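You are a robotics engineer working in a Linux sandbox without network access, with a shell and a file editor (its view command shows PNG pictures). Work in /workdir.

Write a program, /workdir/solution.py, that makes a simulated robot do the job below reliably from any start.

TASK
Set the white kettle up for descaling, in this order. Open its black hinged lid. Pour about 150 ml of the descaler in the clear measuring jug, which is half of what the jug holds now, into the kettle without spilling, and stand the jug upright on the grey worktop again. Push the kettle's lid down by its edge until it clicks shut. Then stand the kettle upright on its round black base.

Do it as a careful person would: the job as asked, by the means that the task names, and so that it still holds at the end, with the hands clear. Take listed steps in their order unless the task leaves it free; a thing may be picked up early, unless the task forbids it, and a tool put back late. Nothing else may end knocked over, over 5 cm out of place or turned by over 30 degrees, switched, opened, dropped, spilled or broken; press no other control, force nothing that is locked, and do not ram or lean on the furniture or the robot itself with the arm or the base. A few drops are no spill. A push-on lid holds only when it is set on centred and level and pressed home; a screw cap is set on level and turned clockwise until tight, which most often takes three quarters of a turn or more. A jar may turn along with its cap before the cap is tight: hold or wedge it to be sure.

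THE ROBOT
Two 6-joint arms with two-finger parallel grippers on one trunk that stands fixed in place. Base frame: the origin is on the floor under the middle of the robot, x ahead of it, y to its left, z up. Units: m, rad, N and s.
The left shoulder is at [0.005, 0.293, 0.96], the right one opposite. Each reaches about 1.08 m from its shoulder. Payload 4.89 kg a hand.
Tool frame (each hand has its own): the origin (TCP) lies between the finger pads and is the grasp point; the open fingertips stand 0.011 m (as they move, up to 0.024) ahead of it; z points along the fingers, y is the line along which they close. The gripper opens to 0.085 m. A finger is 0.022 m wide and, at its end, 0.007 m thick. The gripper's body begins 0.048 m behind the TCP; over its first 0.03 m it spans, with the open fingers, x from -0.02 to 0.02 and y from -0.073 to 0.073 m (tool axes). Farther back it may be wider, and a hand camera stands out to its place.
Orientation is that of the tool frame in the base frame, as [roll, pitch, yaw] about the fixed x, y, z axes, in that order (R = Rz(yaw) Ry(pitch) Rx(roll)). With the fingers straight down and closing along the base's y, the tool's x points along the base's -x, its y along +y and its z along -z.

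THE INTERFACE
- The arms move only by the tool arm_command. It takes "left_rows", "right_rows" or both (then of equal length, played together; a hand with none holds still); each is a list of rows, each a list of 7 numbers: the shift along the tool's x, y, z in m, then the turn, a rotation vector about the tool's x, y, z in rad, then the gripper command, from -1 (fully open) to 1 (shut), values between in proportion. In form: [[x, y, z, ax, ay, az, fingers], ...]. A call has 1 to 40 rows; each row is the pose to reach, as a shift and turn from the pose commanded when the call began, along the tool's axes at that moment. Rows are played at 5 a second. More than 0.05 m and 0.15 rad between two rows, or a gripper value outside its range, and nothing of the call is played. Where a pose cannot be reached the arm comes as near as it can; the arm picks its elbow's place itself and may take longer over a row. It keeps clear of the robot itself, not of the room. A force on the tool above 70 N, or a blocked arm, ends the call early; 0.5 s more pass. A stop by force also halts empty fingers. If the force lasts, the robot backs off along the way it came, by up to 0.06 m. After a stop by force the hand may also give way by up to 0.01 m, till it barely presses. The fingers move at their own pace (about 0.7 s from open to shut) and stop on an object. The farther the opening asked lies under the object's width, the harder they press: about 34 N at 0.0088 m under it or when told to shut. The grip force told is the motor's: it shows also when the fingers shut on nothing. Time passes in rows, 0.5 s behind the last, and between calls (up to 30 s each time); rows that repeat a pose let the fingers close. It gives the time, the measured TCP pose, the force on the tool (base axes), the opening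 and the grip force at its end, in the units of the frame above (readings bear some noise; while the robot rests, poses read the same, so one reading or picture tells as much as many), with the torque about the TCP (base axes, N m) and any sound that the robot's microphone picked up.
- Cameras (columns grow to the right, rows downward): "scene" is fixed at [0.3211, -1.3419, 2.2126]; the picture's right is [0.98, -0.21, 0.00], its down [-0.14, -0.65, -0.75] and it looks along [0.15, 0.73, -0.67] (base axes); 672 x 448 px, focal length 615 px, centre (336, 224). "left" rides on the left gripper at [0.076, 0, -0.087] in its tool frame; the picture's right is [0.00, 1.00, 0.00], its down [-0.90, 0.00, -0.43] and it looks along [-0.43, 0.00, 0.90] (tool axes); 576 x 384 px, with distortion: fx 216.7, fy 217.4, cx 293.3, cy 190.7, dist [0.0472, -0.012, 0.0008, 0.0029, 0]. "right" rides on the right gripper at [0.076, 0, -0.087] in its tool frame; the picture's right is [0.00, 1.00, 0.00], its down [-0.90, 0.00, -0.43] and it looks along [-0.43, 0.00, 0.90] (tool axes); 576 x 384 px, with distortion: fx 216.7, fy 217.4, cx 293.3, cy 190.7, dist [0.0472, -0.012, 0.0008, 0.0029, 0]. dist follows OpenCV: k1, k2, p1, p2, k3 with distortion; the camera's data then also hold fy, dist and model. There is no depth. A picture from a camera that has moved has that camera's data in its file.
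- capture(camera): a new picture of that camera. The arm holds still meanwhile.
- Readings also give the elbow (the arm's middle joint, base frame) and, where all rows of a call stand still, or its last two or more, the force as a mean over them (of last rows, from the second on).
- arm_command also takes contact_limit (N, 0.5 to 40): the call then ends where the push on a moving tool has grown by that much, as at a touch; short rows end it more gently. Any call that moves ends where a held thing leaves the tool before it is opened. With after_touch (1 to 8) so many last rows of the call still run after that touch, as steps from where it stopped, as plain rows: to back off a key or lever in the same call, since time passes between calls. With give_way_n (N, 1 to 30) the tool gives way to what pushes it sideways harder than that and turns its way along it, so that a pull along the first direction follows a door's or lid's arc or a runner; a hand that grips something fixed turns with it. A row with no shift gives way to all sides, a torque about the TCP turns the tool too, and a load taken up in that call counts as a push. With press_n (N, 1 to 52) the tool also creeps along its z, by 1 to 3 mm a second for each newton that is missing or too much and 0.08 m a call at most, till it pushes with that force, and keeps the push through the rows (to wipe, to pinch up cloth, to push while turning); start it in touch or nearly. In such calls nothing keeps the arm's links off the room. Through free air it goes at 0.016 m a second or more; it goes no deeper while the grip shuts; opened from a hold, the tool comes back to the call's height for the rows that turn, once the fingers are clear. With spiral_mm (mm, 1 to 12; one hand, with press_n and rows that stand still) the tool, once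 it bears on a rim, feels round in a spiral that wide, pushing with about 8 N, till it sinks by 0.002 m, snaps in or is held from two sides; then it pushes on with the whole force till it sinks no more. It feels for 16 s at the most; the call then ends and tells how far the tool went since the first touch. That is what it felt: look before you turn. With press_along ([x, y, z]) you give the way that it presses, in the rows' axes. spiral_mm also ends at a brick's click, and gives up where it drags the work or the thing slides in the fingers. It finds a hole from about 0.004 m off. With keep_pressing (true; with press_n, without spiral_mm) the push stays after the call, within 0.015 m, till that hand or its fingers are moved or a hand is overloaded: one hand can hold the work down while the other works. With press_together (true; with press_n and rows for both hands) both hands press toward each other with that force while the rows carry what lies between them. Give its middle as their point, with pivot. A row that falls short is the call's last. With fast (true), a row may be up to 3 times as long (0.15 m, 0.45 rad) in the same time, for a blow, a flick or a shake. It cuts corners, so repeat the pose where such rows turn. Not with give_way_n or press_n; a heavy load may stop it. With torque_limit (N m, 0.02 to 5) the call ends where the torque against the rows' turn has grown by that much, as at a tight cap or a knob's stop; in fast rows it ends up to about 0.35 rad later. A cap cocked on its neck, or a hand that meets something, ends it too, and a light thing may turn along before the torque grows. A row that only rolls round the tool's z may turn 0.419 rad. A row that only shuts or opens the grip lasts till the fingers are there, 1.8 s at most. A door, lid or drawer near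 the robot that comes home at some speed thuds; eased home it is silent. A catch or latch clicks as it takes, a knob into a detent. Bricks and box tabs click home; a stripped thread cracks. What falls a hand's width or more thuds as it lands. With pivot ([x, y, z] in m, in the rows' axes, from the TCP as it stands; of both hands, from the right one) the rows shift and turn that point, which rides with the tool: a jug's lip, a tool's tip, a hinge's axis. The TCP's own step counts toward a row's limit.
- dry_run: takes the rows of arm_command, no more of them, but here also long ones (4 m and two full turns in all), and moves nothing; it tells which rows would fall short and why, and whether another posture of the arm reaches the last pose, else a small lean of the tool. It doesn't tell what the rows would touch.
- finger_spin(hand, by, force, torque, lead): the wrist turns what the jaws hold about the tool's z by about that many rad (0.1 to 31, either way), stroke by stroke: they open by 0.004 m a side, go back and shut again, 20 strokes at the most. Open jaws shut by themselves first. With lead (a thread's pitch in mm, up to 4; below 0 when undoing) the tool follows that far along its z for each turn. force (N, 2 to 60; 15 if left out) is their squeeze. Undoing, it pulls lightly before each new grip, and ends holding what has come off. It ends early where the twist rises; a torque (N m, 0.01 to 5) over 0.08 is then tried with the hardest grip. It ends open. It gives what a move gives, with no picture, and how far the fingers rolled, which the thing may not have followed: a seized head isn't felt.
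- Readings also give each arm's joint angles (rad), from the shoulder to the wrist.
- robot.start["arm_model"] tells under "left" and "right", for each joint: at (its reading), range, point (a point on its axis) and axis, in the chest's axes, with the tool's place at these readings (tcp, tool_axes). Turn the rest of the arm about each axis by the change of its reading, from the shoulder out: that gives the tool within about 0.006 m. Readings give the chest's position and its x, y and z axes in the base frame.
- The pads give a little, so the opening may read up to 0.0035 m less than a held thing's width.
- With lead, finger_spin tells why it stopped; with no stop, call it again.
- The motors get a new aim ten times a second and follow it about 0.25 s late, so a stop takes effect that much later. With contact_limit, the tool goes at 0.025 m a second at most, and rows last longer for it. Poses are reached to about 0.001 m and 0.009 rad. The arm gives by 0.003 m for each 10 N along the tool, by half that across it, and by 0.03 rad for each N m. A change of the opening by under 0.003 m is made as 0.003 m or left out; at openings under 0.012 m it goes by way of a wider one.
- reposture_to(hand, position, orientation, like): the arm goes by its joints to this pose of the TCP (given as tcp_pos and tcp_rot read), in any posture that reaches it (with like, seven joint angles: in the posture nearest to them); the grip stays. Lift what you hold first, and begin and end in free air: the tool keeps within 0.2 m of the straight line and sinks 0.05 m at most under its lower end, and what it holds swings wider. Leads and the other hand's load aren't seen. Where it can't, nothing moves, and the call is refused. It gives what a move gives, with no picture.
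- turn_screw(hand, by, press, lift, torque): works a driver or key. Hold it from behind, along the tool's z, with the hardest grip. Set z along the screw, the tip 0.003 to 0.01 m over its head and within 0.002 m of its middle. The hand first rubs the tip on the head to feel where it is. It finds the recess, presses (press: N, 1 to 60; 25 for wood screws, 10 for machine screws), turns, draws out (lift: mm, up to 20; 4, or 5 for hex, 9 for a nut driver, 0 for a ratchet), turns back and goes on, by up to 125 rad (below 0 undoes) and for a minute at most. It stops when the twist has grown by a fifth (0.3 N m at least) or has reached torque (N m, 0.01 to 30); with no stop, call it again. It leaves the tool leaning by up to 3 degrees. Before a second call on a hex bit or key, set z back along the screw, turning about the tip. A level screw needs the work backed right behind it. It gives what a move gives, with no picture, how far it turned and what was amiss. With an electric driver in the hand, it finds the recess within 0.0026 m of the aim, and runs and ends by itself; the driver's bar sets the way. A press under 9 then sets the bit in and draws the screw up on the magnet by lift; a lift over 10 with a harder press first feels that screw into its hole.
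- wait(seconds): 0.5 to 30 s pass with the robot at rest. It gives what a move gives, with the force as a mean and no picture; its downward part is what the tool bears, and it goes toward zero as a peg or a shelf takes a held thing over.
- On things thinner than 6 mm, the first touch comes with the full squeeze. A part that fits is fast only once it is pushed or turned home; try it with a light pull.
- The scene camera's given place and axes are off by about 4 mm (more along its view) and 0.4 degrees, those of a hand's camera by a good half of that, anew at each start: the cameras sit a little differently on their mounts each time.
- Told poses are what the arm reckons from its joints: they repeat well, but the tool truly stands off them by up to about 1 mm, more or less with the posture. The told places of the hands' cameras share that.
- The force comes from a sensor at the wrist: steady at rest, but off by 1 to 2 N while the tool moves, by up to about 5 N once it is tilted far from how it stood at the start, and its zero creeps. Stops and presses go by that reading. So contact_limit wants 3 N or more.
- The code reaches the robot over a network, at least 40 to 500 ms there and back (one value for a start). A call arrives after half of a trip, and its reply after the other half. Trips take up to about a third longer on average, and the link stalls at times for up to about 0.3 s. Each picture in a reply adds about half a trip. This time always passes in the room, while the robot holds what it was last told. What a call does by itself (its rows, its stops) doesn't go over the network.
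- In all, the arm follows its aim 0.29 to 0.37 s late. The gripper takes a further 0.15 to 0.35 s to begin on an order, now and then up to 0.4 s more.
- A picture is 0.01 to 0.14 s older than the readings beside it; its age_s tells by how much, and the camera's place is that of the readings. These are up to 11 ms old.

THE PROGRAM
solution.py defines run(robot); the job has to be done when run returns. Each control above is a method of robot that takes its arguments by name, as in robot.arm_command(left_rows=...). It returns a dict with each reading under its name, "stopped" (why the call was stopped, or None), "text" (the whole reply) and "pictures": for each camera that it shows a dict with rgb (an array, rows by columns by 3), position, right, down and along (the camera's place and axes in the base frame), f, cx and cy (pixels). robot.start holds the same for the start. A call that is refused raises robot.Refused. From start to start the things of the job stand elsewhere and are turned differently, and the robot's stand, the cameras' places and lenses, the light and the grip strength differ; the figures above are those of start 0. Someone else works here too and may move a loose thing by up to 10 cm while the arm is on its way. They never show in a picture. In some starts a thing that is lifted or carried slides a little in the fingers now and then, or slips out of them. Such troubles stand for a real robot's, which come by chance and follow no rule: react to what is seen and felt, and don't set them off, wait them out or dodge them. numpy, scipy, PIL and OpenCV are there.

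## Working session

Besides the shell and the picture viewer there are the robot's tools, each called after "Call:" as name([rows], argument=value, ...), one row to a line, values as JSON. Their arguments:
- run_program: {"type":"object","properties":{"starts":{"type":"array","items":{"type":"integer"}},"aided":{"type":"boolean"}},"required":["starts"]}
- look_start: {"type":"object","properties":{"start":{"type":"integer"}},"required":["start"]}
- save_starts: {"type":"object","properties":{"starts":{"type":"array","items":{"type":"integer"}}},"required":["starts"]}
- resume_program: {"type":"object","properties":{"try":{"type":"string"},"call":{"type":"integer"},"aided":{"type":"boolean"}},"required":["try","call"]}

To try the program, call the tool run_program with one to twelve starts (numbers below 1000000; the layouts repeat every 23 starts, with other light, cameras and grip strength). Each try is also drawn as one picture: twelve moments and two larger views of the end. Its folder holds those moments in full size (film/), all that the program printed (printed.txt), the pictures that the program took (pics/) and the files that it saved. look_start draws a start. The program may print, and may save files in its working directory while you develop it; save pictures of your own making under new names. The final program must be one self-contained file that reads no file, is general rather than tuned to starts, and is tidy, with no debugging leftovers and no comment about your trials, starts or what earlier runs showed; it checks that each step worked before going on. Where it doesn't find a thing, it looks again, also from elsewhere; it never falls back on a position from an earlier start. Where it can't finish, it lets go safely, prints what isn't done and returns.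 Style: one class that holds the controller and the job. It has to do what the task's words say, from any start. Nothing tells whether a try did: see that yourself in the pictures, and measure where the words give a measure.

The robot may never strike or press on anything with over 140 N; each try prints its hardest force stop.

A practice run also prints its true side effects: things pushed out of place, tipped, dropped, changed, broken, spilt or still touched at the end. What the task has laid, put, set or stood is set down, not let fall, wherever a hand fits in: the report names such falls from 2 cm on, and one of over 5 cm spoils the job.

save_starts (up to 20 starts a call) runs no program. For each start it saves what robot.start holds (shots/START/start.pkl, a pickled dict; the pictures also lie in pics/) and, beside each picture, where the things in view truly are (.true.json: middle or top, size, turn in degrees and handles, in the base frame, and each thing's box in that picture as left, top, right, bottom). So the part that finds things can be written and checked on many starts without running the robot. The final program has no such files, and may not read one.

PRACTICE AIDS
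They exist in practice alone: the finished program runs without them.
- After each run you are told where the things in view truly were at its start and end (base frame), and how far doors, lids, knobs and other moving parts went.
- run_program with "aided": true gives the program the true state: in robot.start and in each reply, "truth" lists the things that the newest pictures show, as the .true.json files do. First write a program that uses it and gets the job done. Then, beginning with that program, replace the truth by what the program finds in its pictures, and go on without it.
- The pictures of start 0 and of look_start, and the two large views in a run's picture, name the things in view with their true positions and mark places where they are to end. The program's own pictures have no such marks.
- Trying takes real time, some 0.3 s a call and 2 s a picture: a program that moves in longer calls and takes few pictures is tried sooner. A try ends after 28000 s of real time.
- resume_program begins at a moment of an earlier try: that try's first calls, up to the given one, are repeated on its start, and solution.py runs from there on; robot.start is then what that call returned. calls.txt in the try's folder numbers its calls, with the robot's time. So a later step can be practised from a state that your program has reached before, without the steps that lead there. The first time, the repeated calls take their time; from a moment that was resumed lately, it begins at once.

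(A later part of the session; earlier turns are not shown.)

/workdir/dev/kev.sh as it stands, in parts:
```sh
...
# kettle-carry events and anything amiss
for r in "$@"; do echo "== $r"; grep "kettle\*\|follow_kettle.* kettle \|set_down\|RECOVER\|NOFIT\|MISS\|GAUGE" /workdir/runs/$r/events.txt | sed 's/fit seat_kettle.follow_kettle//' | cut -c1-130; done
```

```bash
cd /workdir && sed -n '/shut_lid/,$p' runs/045_start62/events.txt | grep -v "^ \[\| lid \|jug" | sed 's/seat_kettle.follow_kettle//' | cut -c1-260; echo; sed -n '1,9p' runs/045_start59/events.txt | cut -c1-140;  sed -n '/touch shut_lid/,$p' runs/045_start59/events.txt | grep -v "^ \[\| lid \|jug" | sed 's/seat_kettle.follow_kettle//' | cut -c1-260
```

```text
  217 fit shut_lid/reach_for 34 kettle q0.34/128 mv [3 4 2|0.0 0.1 2.6] err [4 4 2|0.0 0.1 1.7]
  229 touch shut_lid insist short 10.8 [-0.1  0.6  0.9]
  235 fit inspect/look 35 kettle q0.52/116 mv [-4 -3 1|0.1 -0.2 -1.7] err [0 0 1|0.1 -0.2 -0.0]
  245 fit take/reach_for 36 kettle q0.62/54 mv [0 1 2|0.0 0.0 -2.4] err [0 1 2|0.0 0.0 -2.4]
  263 fit  38 kettle* q0.50/119 mv [6 4 -24|2.0 -1.2 1.6] err [4 5 -3|1.6 -1.6 -0.5] gap37.9/38
  263 fit  38 base q0.60/77 mv [1 2 -1|-0.0 0.1 2.0] err [1 2 -1|-0.0 0.1 -12.0]
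  268 fit  40 kettle* q0.43/136 mv [-5 7 3|-0.2 2.1 -3.5] err [1 3 0|0.4 0.2 -1.3] gap37.9/38
  268 fit  40 base q0.60/74 mv [0 0 -1|0.0 -0.1 2.4] err [1 1 -1|0.0 -0.1 -9.6]
  276 fit  42 kettle* q0.46/117 mv [-1 -4 0|-0.0 -0.2 0.4] err [1 3 0|0.7 -0.3 -2.5] gap37.9/38
  276 fit  42 base q0.41/43 mv [2 1 -2|-0.0 0.0 -1.8] err [2 1 -2|-0.0 0.0 -11.4]
  282 fit  44 kettle* q0.47/126 mv [1 -12 1|-1.6 -0.3 4.0] err [2 6 0|2.1 -0.8 -2.2] gap37.7/38
  282 fit  44 base q0.61/24 mv [21 8 -1|0.0 0.0 -2.1] err [1 1 -1|0.0 0.0 -13.5]
  286 fit  46 kettle* q0.45/127 mv [-4 -13 7|-1.8 2.1 4.3] err [1 -4 1|-0.1 -0.9 0.4] gap36.5/37
  286 fit  46 base q0.54/20 mv [17 7 -1|-0.0 0.0 -0.7] err [0 1 -1|-0.0 0.0 -14.1]
  289 fit  48 kettle* q0.44/126 mv [-6 -14 4|-2.0 3.3 4.5] err [1 5 0|1.1 -0.5 -2.2] gap34.8/38
  289 fit  48 base q0.79/13 mv [2 7 0|0.0 0.0 0.5] err [1 3 0|0.0 0.0 -13.6]
  293 fit  50 kettle* q0.47/121 mv [1 -11 1|-2.4 -1.3 1.1] err [2 -5 1|-1.2 -1.4 -1.2] gap34.8/38
  293 fit  50 base q0.84/13 mv [-4 16 0|0.0 -0.0 -0.1] err [1 2 0|0.0 -0.0 -13.7]
  296 touch carry seat_kettle short 12.7 [ -1.6   0.  -16.3]
  296 fit  52 kettle* q0.46/118 mv [0 -4 -3|-0.1 0.6 1.6] err [1 -5 0|-0.8 -0.8 -0.7] gap34.8/39
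  296 fit  52 base q0.82/13 mv [-1 2 0|0.0 -0.0 0.4] err [0 2 0|0.0 -0.0 -13.3]
  300 touch carry seat_kettle short 11.6 [ -5.2   0.3 -17.2]
  300 fit  54 kettle* q0.45/118 mv [1 -6 -1|-0.6 -0.8 0.9] err [1 -5 1|-0.9 -1.1 -0.7] gap35.3/38
  300 fit  54 base q0.84/12 mv [0 0 0|-0.0 -0.0 -0.0] err [0 2 0|-0.0 -0.0 -13.3]
  303 touch carry seat_kettle short 14.8 [ -1.5  -0.8 -16. ]
  303 RECOVER
  314 FOLLOW the right arm didn't get there: it fell short right from [[0.08 0.89 1.18 3.39 1.45 0.34]] to [[-0.31  0.22  2.34  3.8   0.77  0.16]] at [-0.38  0.21  0.    2.34  3.74  0.67  0.1 ] other [-1.03 -0.4   1.41  1.02  1.56 -1.02] 'time: 314.2\nleft_tcp
  314 RECOVER
  320 touch carry set_down short 28.4 [ -0.4  -0.6 -17.5]
  351 search survey/look 57 base q0.76/125 err [0 -1 0|-0.0 -0.0 -95.0]
  351 search survey/look 57 kettle q0.43/233 err [-1 -1 0|0.0 0.0 0.2]
  375 fit take/reach_for 58 kettle q0.58/55 mv [1 2 2|-0.0 0.0 -2.9] err [0 1 2|-0.0 0.0 -2.7]
  391 fit  60 kettle* q0.55/123 mv [-3 2 5|1.4 2.1 1.4] err [1 2 0|0.8 -0.1 -0.8] gap36.7/34
  391 fit  60 base q0.58/77 mv [-1 -1 -2|-0.0 -0.0 -1.0] err [-1 1 -2|-0.0 0.0 -96.1]
  398 fit  62 kettle* q0.46/95 mv [-1 -1 1|-0.4 -0.1 -0.0] err [1 -6 2|-0.3 -0.3 1.5] gap36.7/35
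  398 fit  62 base q0.56/55 mv [-1 -1 -1|-0.0 0.0 -0.3] err [-1 1 -1|0.0 0.0 -96.4]
  405 fit  64 kettle* q0.47/124 mv [1 2 -1|0.4 -0.4 -0.8] err [2 -4 1|-0.1 -0.7 0.4] gap36.7/35
  405 fit  64 base q0.42/35 mv [-3 3 -1|-0.0 0.0 -1.2] err [2 4 -1|0.0 0.0 -97.6]
  411 fit  66 kettle* q0.45/117 mv [1 -13 -1|-1.5 -0.4 4.1] err [2 7 -1|2.4 -1.2 -2.6] gap36.7/35
  411 fit  66 base q0.45/28 mv [2 -2 0|0.0 0.0 1.6] err [-1 2 0|0.0 0.0 -96.0]
  415 fit  68 kettle* q0.47/116 mv [-2 -12 3|-3.3 1.4 3.3] err [1 5 1|1.0 -0.2 -2.5] gap37.2/36
  415 fit  68 base q0.43/28 mv [0 0 0|-0.0 0.0 -0.2] err [-1 2 0|0.0 0.0 -96.2]
  418 fit  70 kettle* q0.49/116 mv [1 -8 0|-1.6 0.1 2.4] err [1 6 0|1.0 -0.0 -2.7] gap37.2/36
  418 fit  70 base q0.47/27 mv [0 0 0|0.0 0.0 0.2] err [-1 2 0|0.0 0.0 -96.0]
  421 fit  72 kettle* q0.49/118 mv [0 -5 -2|-0.3 -0.2 1.2] err [1 6 0|1.0 -0.1 -2.7] gap37.2/36
  421 fit  72 base q0.48/26 mv [0 0 0|-0.0 0.0 -0.1] err [-1 2 0|-0.0 0.0 -96.1]
  427 touch carry set_down short 31.4 [ -1.4  -0.6 -17.1]
  433 fit  74 kettle q0.50/139 mv [0 -2 4|2.1 -1.5 1.9] err [2 7 0|1.5 -0.6 -2.5]
  433 fit  74 base q0.42/30 mv [0 0 0|-0.0 -0.0 -0.2] err [0 3 0|-0.0 0.0 -96.3]

   21 search survey/look 5 base q0.74/126 err [0 0 0|0.0 0.0 -49.7]
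   21 search survey/look 5 kettle q0.50/332 err [-1 -1 0|0.0 0.0 1.1]
   21 search survey/look 5 jug q0.42/241 err [0 1 0|0.0 0.0 -1.0]
   21 lid 0 q0.05/58 -0.0
   52 fit take/reach_for 6 kettle q0.43/53 mv [-2 0 3|0.0 0.0 6.9] err [-2 0 3|0.0 0.0 8.0]
   58 touch reach_for take short 14.1 [ 0.  -0.1 -0.1]
   58 RECOVER
   76 search survey/look 9 base q0.75/126 err [0 0 0|-0.0 -0.0 -107.9]
   76 search survey/look 9 kettle q0.47/382 err [-1 0 0|0.0 0.0 0.2]
  335 touch shut_lid insist short 9.4 [0.  0.5 1.7]
  339 fit inspect/look 41 kettle q0.48/122 mv [1 0 0|-0.0 -0.0 -0.1] err [0 0 0|-0.0 -0.0 0.1]
  346 fit take/reach_for 42 kettle q0.39/72 mv [0 1 0|0.1 -0.0 -0.1] err [0 1 0|0.1 -0.0 -0.0]
  365 fit inspect/look 43 kettle q0.51/122 mv [0 -1 2|0.1 -0.0 0.4] err [-1 -2 2|0.1 -0.0 0.4]
  373 fit take/reach_for 44 kettle q0.69/54 mv [1 3 1|-0.0 0.0 -3.4] err [-1 1 1|-0.0 0.0 -3.0]
  390 fit  46 kettle* q0.54/128 mv [0 3 1|1.4 0.6 1.1] err [1 3 -2|1.1 -0.8 -1.3] gap37.1/30
  390 fit  46 base q0.73/80 mv [-1 0 -2|-0.2 -0.1 -1.1] err [1 1 -2|-0.2 0.1 -109.0]
  396 fit  48 kettle* q0.34/149 mv [24 8 -28|-1.0 -10.0 -4.4] err [3 5 -3|3.2 -1.4 1.0] gap45.2/30
  396 fit  48 base q0.53/66 mv [0 0 -2|-0.1 -0.1 -0.2] err [1 0 -2|-0.1 -0.0 -109.2]
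  404 fit  50 kettle* q0.44/128 mv [-3 -11 3|-3.7 0.7 0.7] err [1 -4 -1|-0.1 -0.7 0.6] gap45.2/30
  404 fit  50 base q0.40/43 mv [-2 1 -1|0.0 -0.0 0.5] err [1 1 -1|-0.0 -0.0 -108.6]
  411 fit  52 kettle* q0.46/126 mv [1 -27 1|-4.4 0.2 8.3] err [1 5 -2|1.4 -0.8 -2.3] gap45.2/30
  411 fit  52 base q0.48/33 mv [-11 18 0|0.0 -0.0 -1.0] err [0 2 0|-0.0 -0.0 -109.7]
  415 fit  54 kettle* q0.48/121 mv [-4 -33 9|-4.4 4.1 12.1] err [-1 -3 -1|-0.0 -0.2 0.5] gap42.8/29
  415 fit  54 base q0.55/28 mv [-14 -5 0|0.0 0.0 -3.9] err [1 2 0|0.0 0.0 -113.6]
  420 fit  56 kettle* q0.46/121 mv [-2 -6 1|-1.3 0.4 1.4] err [-1 -3 0|-0.0 -0.4 0.3] gap42.5/29
  420 fit  56 base q0.53/28 mv [-13 -6 0|0.0 -0.0 -0.2] err [1 1 0|-0.0 -0.0 -113.8]
  424 fit  58 kettle* q0.47/122 mv [3 -4 -2|-1.1 -0.7 0.1] err [-1 -4 0|-0.6 -0.4 0.2] gap42.5/30
  424 fit  58 base q0.49/28 mv [-4 -2 0|0.0 0.0 -1.8] err [0 3 0|0.0 -0.0 -115.6]
  427 fit  60 kettle* q0.48/123 mv [4 -4 -3|-0.2 -0.6 1.0] err [0 -4 -1|-0.6 -0.4 0.5] gap42.5/30
  427 fit  60 base q0.48/28 mv [0 0 0|-0.0 -0.0 -0.8] err [0 2 0|-0.0 0.0 -116.4]
  430 fit  62 kettle* q0.48/123 mv [3 -4 -2|-0.2 -0.7 1.0] err [0 -4 0|-0.6 -0.4 0.3] gap42.8/30
  430 fit  62 base q0.48/28 mv [0 0 0|-0.0 -0.0 0.2] err [0 2 0|-0.0 0.0 -116.1]
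  434 fit  64 kettle* q0.48/123 mv [1 -5 -2|-0.1 -0.5 1.3] err [-1 -4 0|-0.8 -0.2 0.4] gap42.8/30
  434 fit  64 base q0.46/28 mv [0 0 0|-0.0 0.0 0.1] err [0 2 0|-0.0 0.0 -116.1]
  437 fit  66 kettle* q0.48/122 mv [0 -6 0|-0.3 -0.3 1.2] err [-1 -3 0|-0.2 -0.3 0.1] gap42.8/30
  437 fit  66 base q0.45/28 mv [0 0 0|-0.0 0.0 0.2] err [0 2 0|0.0 0.0 -115.9]
  440 fit  68 kettle* q0.48/122 mv [0 -5 0|-0.0 -0.4 1.4] err [0 -3 0|-0.4 -0.5 0.2] gap42.8/30
  440 fit  68 base q0.46/28 mv [0 0 0|-0.0 0.0 0.2] err [0 2 0|0.0 0.0 -115.6]
  446 touch carry set_down short 38.2 [  0.   -0.8 -10.4]
  448 FOLLOW the right arm didn't get there: it fell short right from [[0.29 0.95 1.24 3.67 2.11 0.66]] to [[0.29 0.95 1.24 3.67 2.11 0.66]] at [0.25 0.88 0.   1.39 3.73 1.94 0.61] other [-0.04  0.64  0.67  1.27  0.78 -1.62] 'time: 448.2\nleft_tcp_pos: [0.7988
  448 RECOVER
  459 touch carry set_down short 48.6 [-0.1 -0.2  1.6]
  464 touch let_go set_down short 18.7 [ 1.5 -0.7  0.1]
  464 RECOVER
  467 touch let_go recover short 51.8 [ 1.3 -1.2 -0.7]
  467 RECOVER
  470 touch let_go recover short 53.5 [ 3.3  1.4 -1.7]
  470 RECOVER
  476 touch let_go recover short 20.0 [ 4.   1.6 -3.1]
  476 RECOVER
```

View /workdir/runs/045_start59/film.png

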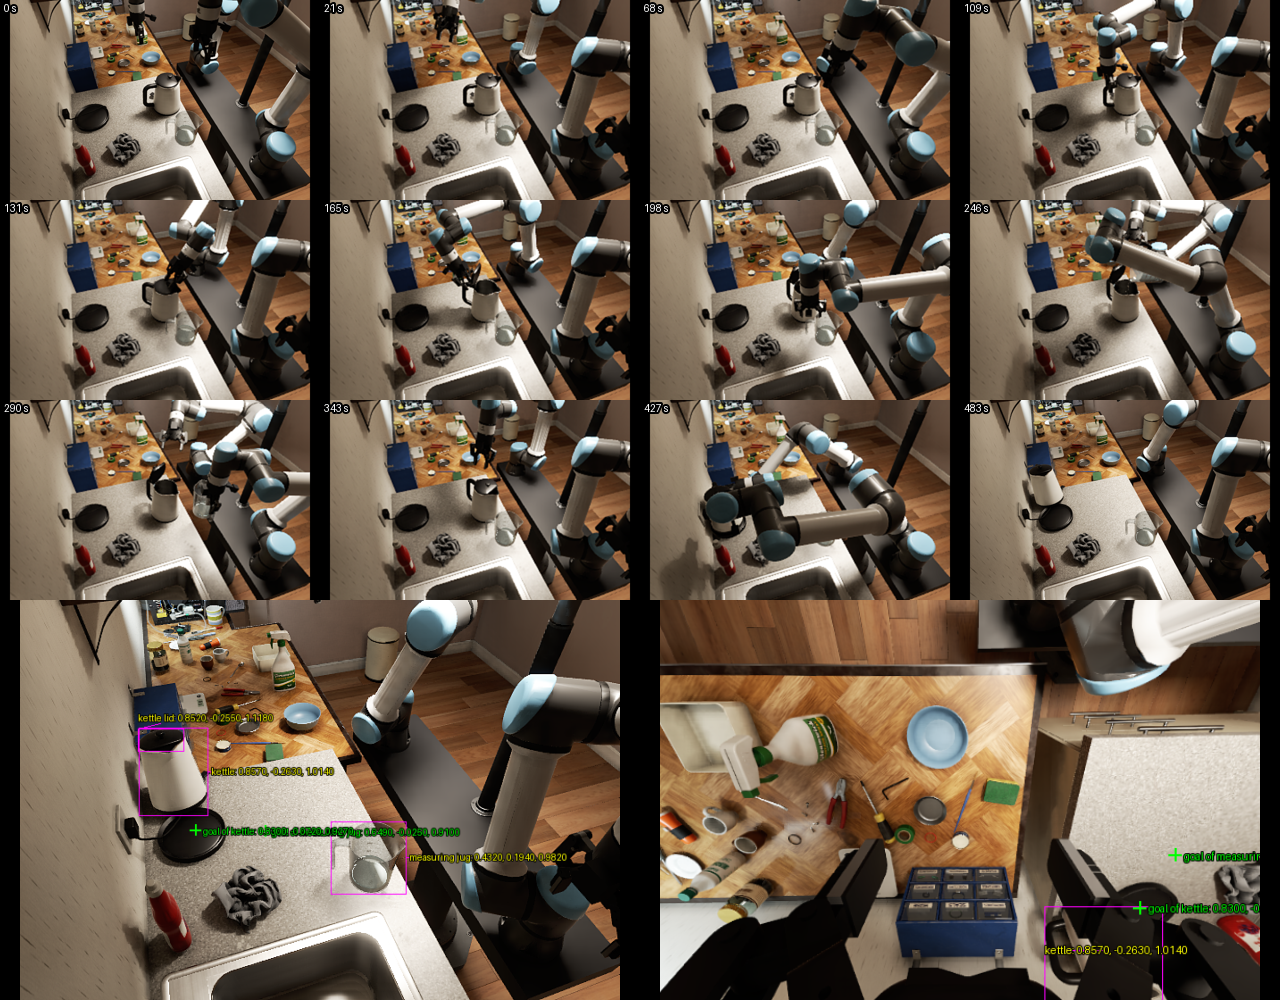

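```bash
cd /workdir; ls; wc -l src/*; cat /tmp/c1.txt /tmp/c2.txt | grep -h "Trouble\|blind\|Not done\|Error" | head; wc -l /tmp/c1.txt /tmp/c2.txt; ps aux | grep python | head
```

```text
dev
pics
runs
shots
solution.py
src
start0
  200 src/a_head.py
  192 src/b_arm.py
  205 src/c_motion.py
  205 src/d_plan.py
  238 src/e_vision.py
  321 src/f_job.py
 1361 total
208 slide4 W P routeX0.0 routeX0.0 Trouble at 165 s: no free way for the left arm. routeX0.0 routeX0.0 Skipping a view: no free way for the left arm routeX0.0 routeX0.0 routeX0.0 routeX0.0 routeX0.0 routeX0.0 routeX0.0 routeX0.0 routeX0.0 routeX0.0 routeX0.0 routeX0.0 routeX0.0 routeX0.0 routeX0.0 routeX0.0 routeX0.0 routeX0.0 routeX0.0 routeX0.0 routeX0.0 routeX0.0 routeX0.0 routeX0.0 Skipping a view: no way to a viewpoint routeX0.0 routeX0.0 Skipping a view: no free way for the left arm routeX0.0 routeX0.0 routeX0.0 routeX0.0 routeX0.0 routeX0.0 routeX0.0 routeX0.0 routeX0.0 routeX0.0 routeX0.0 routeX0.0 routeX0.0 routeX0.0 routeX0.0 routeX0.0 routeX0.0 routeX0.0 routeX0.0 routeX0.0 routeX0.0 routeX0.0 routeX0.0 routeX0.0 Skipping a view: no way to a viewpoint routeX0.0 routeX0.0 routeX0.0 routeX0.0 routeX0.0 routeX0.0 routeX0.0 routeX0.0 routeX0.0 routeX0.0 routeX0.0 routeX0.0 routeX0.0 routeX0.0 routeX0.0 routeX0.0 routeX0.0 routeX0.0 routeX0.0 routeX0.0 routeX0.0 routeX0.0 routeX0.0 routeX0.0 Skipping a view: no way to a viewpoint routeX0.0 routeX0.0 Skipping a view: no free way for the left arm Trouble at 165 s: not everything is to be seen. routeX0.0 routeX0.0 Skipping a view: no free way for the left arm routeX0.0 routeX0.0 routeX0.0 routeX0.0 routeX0.0 routeX0.0 routeX0.0 routeX0.0 routeX0.0 routeX0.0 routeX0.0 routeX0.0 routeX0.0 routeX0.0 routeX0.0 routeX0.0 routeX0.0 routeX0.0 routeX0.0 routeX0.0 routeX0.0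 routeX0.0 routeX0.0 routeX0.0 Skipping a view: no way to a viewpoint routeX0.0 routeX0.0 Skipping a view: no free way for the left arm routeX0.0 routeX0.0 routeX0.0 routeX0.0 routeX0.0 routeX0.0 routeX0.0 routeX0.0 routeX0.0 routeX0.0 routeX0.0 routeX0.0 routeX0.0 routeX0.0 routeX0.0 routeX0.0 routeX0.0 routeX0.0 routeX0.0 routeX0.0 routeX0.0 routeX0.0 routeX0.0 routeX0.0 Skipping a view: no way to a viewpoint routeX0.0 routeX0.0 routeX0.0 routeX0.0 routeX0.0 routeX0.0 routeX0.0 routeX0.0 routeX0.0 routeX0.0 routeX0.0 routeX0.0 routeX0.0 routeX0.0 routeX0.0 routeX0.0 routeX0.0 routeX0.0 routeX0.0 routeX0.0 routeX0.0 routeX0.0 routeX0.0 routeX0.0 Skipping a view: no way to a viewpoint routeX0.0 routeX0.0 Skipping a view: no free way for the left arm Trouble at 165 s: not everything is to be seen. routeX0.0 routeX0.0 Skipping a view: no free way for the left arm routeX0.0 routeX0.0 routeX0.0 routeX0.0 routeX0.0 routeX0.0 routeX0.0 routeX0.0 routeX0.0 routeX0.0 routeX0.0 routeX0.0 routeX0.0 routeX0.0 routeX0.0 routeX0.0 routeX0.0 routeX0.0 routeX0.0 routeX0.0 routeX0.0 routeX0.0 routeX0.0 routeX0.0 Skipping a view: no way to a viewpoint routeX0.0 routeX0.0 Skipping a view: no free way for the left arm routeX0.0 routeX0.0 routeX0.0 routeX0.0 routeX0.0 routeX0.0 routeX0.0 routeX0.0 routeX0.0 routeX0.0 routeX0.0 routeX0.0 routeX0.0 routeX0.0 routeX0.0 routeX0.0 routeX0.0 routeX0.0 routeX0.0 routeX0.0 routeX0.0 routeX0.0 routeX0.0 routeX0.0 Skipping a view: no way to a viewpoint routeX0.0 routeX0.0 routeX0.0 routeX0.0 routeX0.0 routeX0.0 routeX0.0 routeX0.0 routeX0.0 routeX0.0 routeX0.0 routeX0.0 routeX0.0 routeX0.0 routeX0.0 routeX0.0 routeX0.0 routeX0.0 routeX0.0 routeX0.0 routeX0.0 routeX0.0 routeX0.0 routeX0.0 Skipping a view: no way to a viewpoint routeX0.0 routeX0.0 Skipping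 a view: no free way for the left arm Trouble at 165 s: not everything is to be seen. routeX0.0 routeX0.0 Skipping a view: no free way for the left arm routeX0.0 routeX0.0 routeX0.0 routeX0.0 routeX0.0 routeX0.0 routeX0.0 routeX0.0 routeX0.0 routeX0.0 routeX0.0 routeX0.0 routeX0.0 routeX0.0 routeX0.0 routeX0.0 routeX0.0 routeX0.0 routeX0.0 routeX0.0 routeX0.0 routeX0.0 routeX0.0 routeX0.0 Skipping a view: no way to a viewpoint routeX0.0 routeX0.0 Skipping a view: no free way for the left arm routeX0.0 routeX0.0 routeX0.0 routeX0.0 routeX0.0 routeX0.0 routeX0.0 routeX0.0 routeX0.0 routeX0.0 routeX0.0 routeX0.0 routeX0.0 routeX0.0 routeX0.0 routeX0.0 routeX0.0 routeX0.0 routeX0.0 routeX0.0 routeX0.0 routeX0.0 routeX0.0 routeX0.0 Skipping a view: no way to a viewpoint routeX0.0 routeX0.0 routeX0.0 routeX0.0 routeX0.0 routeX0.0 routeX0.0 routeX0.0 routeX0.0 routeX0.0 routeX0.0 routeX0.0 routeX0.0 routeX0.0 routeX0.0 routeX0.0 routeX0.0 routeX0.0 routeX0.0 routeX0.0 routeX0.0 routeX0.0 routeX0.0 routeX0.0 Skipping a view: no way to a viewpoint routeX0.0 routeX0.0 Skipping a view: no free way for the left arm Trouble at 165 s: not everything is to be seen. routeX0.0 routeX0.0 Not done: shutting the lid, standing the kettle on its base.  cpu 18 k(0.214 0.207 -149) j(0.214 0.512 48) b(0.506 0.224 50) [ 0.39 -0.32]
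214 slide4 blind P W Done.  cpu 13 k(0.132 0.077 -173) j(0.205 0.453 -17) b(0.502 0.267 70) [ 0.34 -0.32]
259 slide4 W routeX0.3 routeX0.3 Trouble at 141 s: no free way for the right arm. routeX0.3 routeX0.4 Skipping a view: no free way for the right arm routeX0.4 routeX0.3 Skipping a view: no free way for the left arm routeX0.3 routeX0.3 Skipping a view: no free way for the right arm routeX0.3 routeX0.3 Skipping a view: no free way for the left arm routeX0.4 routeX0.3 Skipping a view: no free way for the left arm routeX0.3 routeX0.3 Skipping a view: no free way for the right arm Trouble at 141 s: not everything is to be seen. routeX0.3 routeX0.3 Skipping a view: no free way for the right arm routeX0.3 routeX0.3 Skipping a view: no free way for the left arm routeX0.3 routeX0.3 Skipping a view: no free way for the right arm routeX0.4 routeX0.3 Skipping a view: no free way for the left arm routeX0.4 routeX0.3 Skipping a view: no free way for the left arm routeX0.3 routeX0.3 Skipping a view: no free way for the right arm Trouble at 141 s: not everything is to be seen. routeX0.3 routeX0.4 Skipping a view: no free way for the right arm routeX0.4 routeX0.3 Skipping a view: no free way for the left arm routeX0.3 routeX0.3 Skipping a view: no free way for the right arm routeX0.3 routeX0.3 Skipping a view: no free way for the left arm routeX0.3 routeX0.3 Skipping a view: no free way for the left arm routeX0.3 routeX0.3 Skipping a view: no free way for the right arm Trouble at 141 s: not everything is to be seen. routeX0.3 routeX0.3 Skipping a view: no free way for the right arm routeX0.3 routeX0.3 Skipping a view: no free way for the left arm routeX0.3 routeX0.4 Skipping a view: no free way for the right arm routeX0.4 routeX0.4 Skipping a view: no free way for the left arm routeX0.4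 routeX0.3 Skipping a view: no free way for the left arm routeX0.3 routeX0.4 Skipping a view: no free way for the right arm Trouble at 141 s: not everything is to be seen. routeX0.4 routeX0.3 routeX0.3 routeX0.4 Not done: pouring the descaler, shutting the lid, standing the kettle on its base.  cpu 30 k(0.150 0.207 58) j(0.165 0.430 13) b(0.505 0.099 -169) [ 0.34 -0.32]
425 Trouble at 48 s: no way to pour. Trouble at 71 s: no way to pour. Trouble at 90 s: no way to pour. Trouble at 109 s: no way to pour. Trouble at 129 s: no way to pour. Not done: pouring the descaler, shutting the lid, standing the kettle on its base.  cpu 28 k(0.094 0.088 68) j(0.176 0.510 43) b(0.407 0.249 86) [ 0.34 -0.32]
  150 /tmp/c1.txt
   48 /tmp/c2.txt
  198 total
agent     9386  0.0  0.0   4320  2696 ?        S    15:55   0:00 grep python
```

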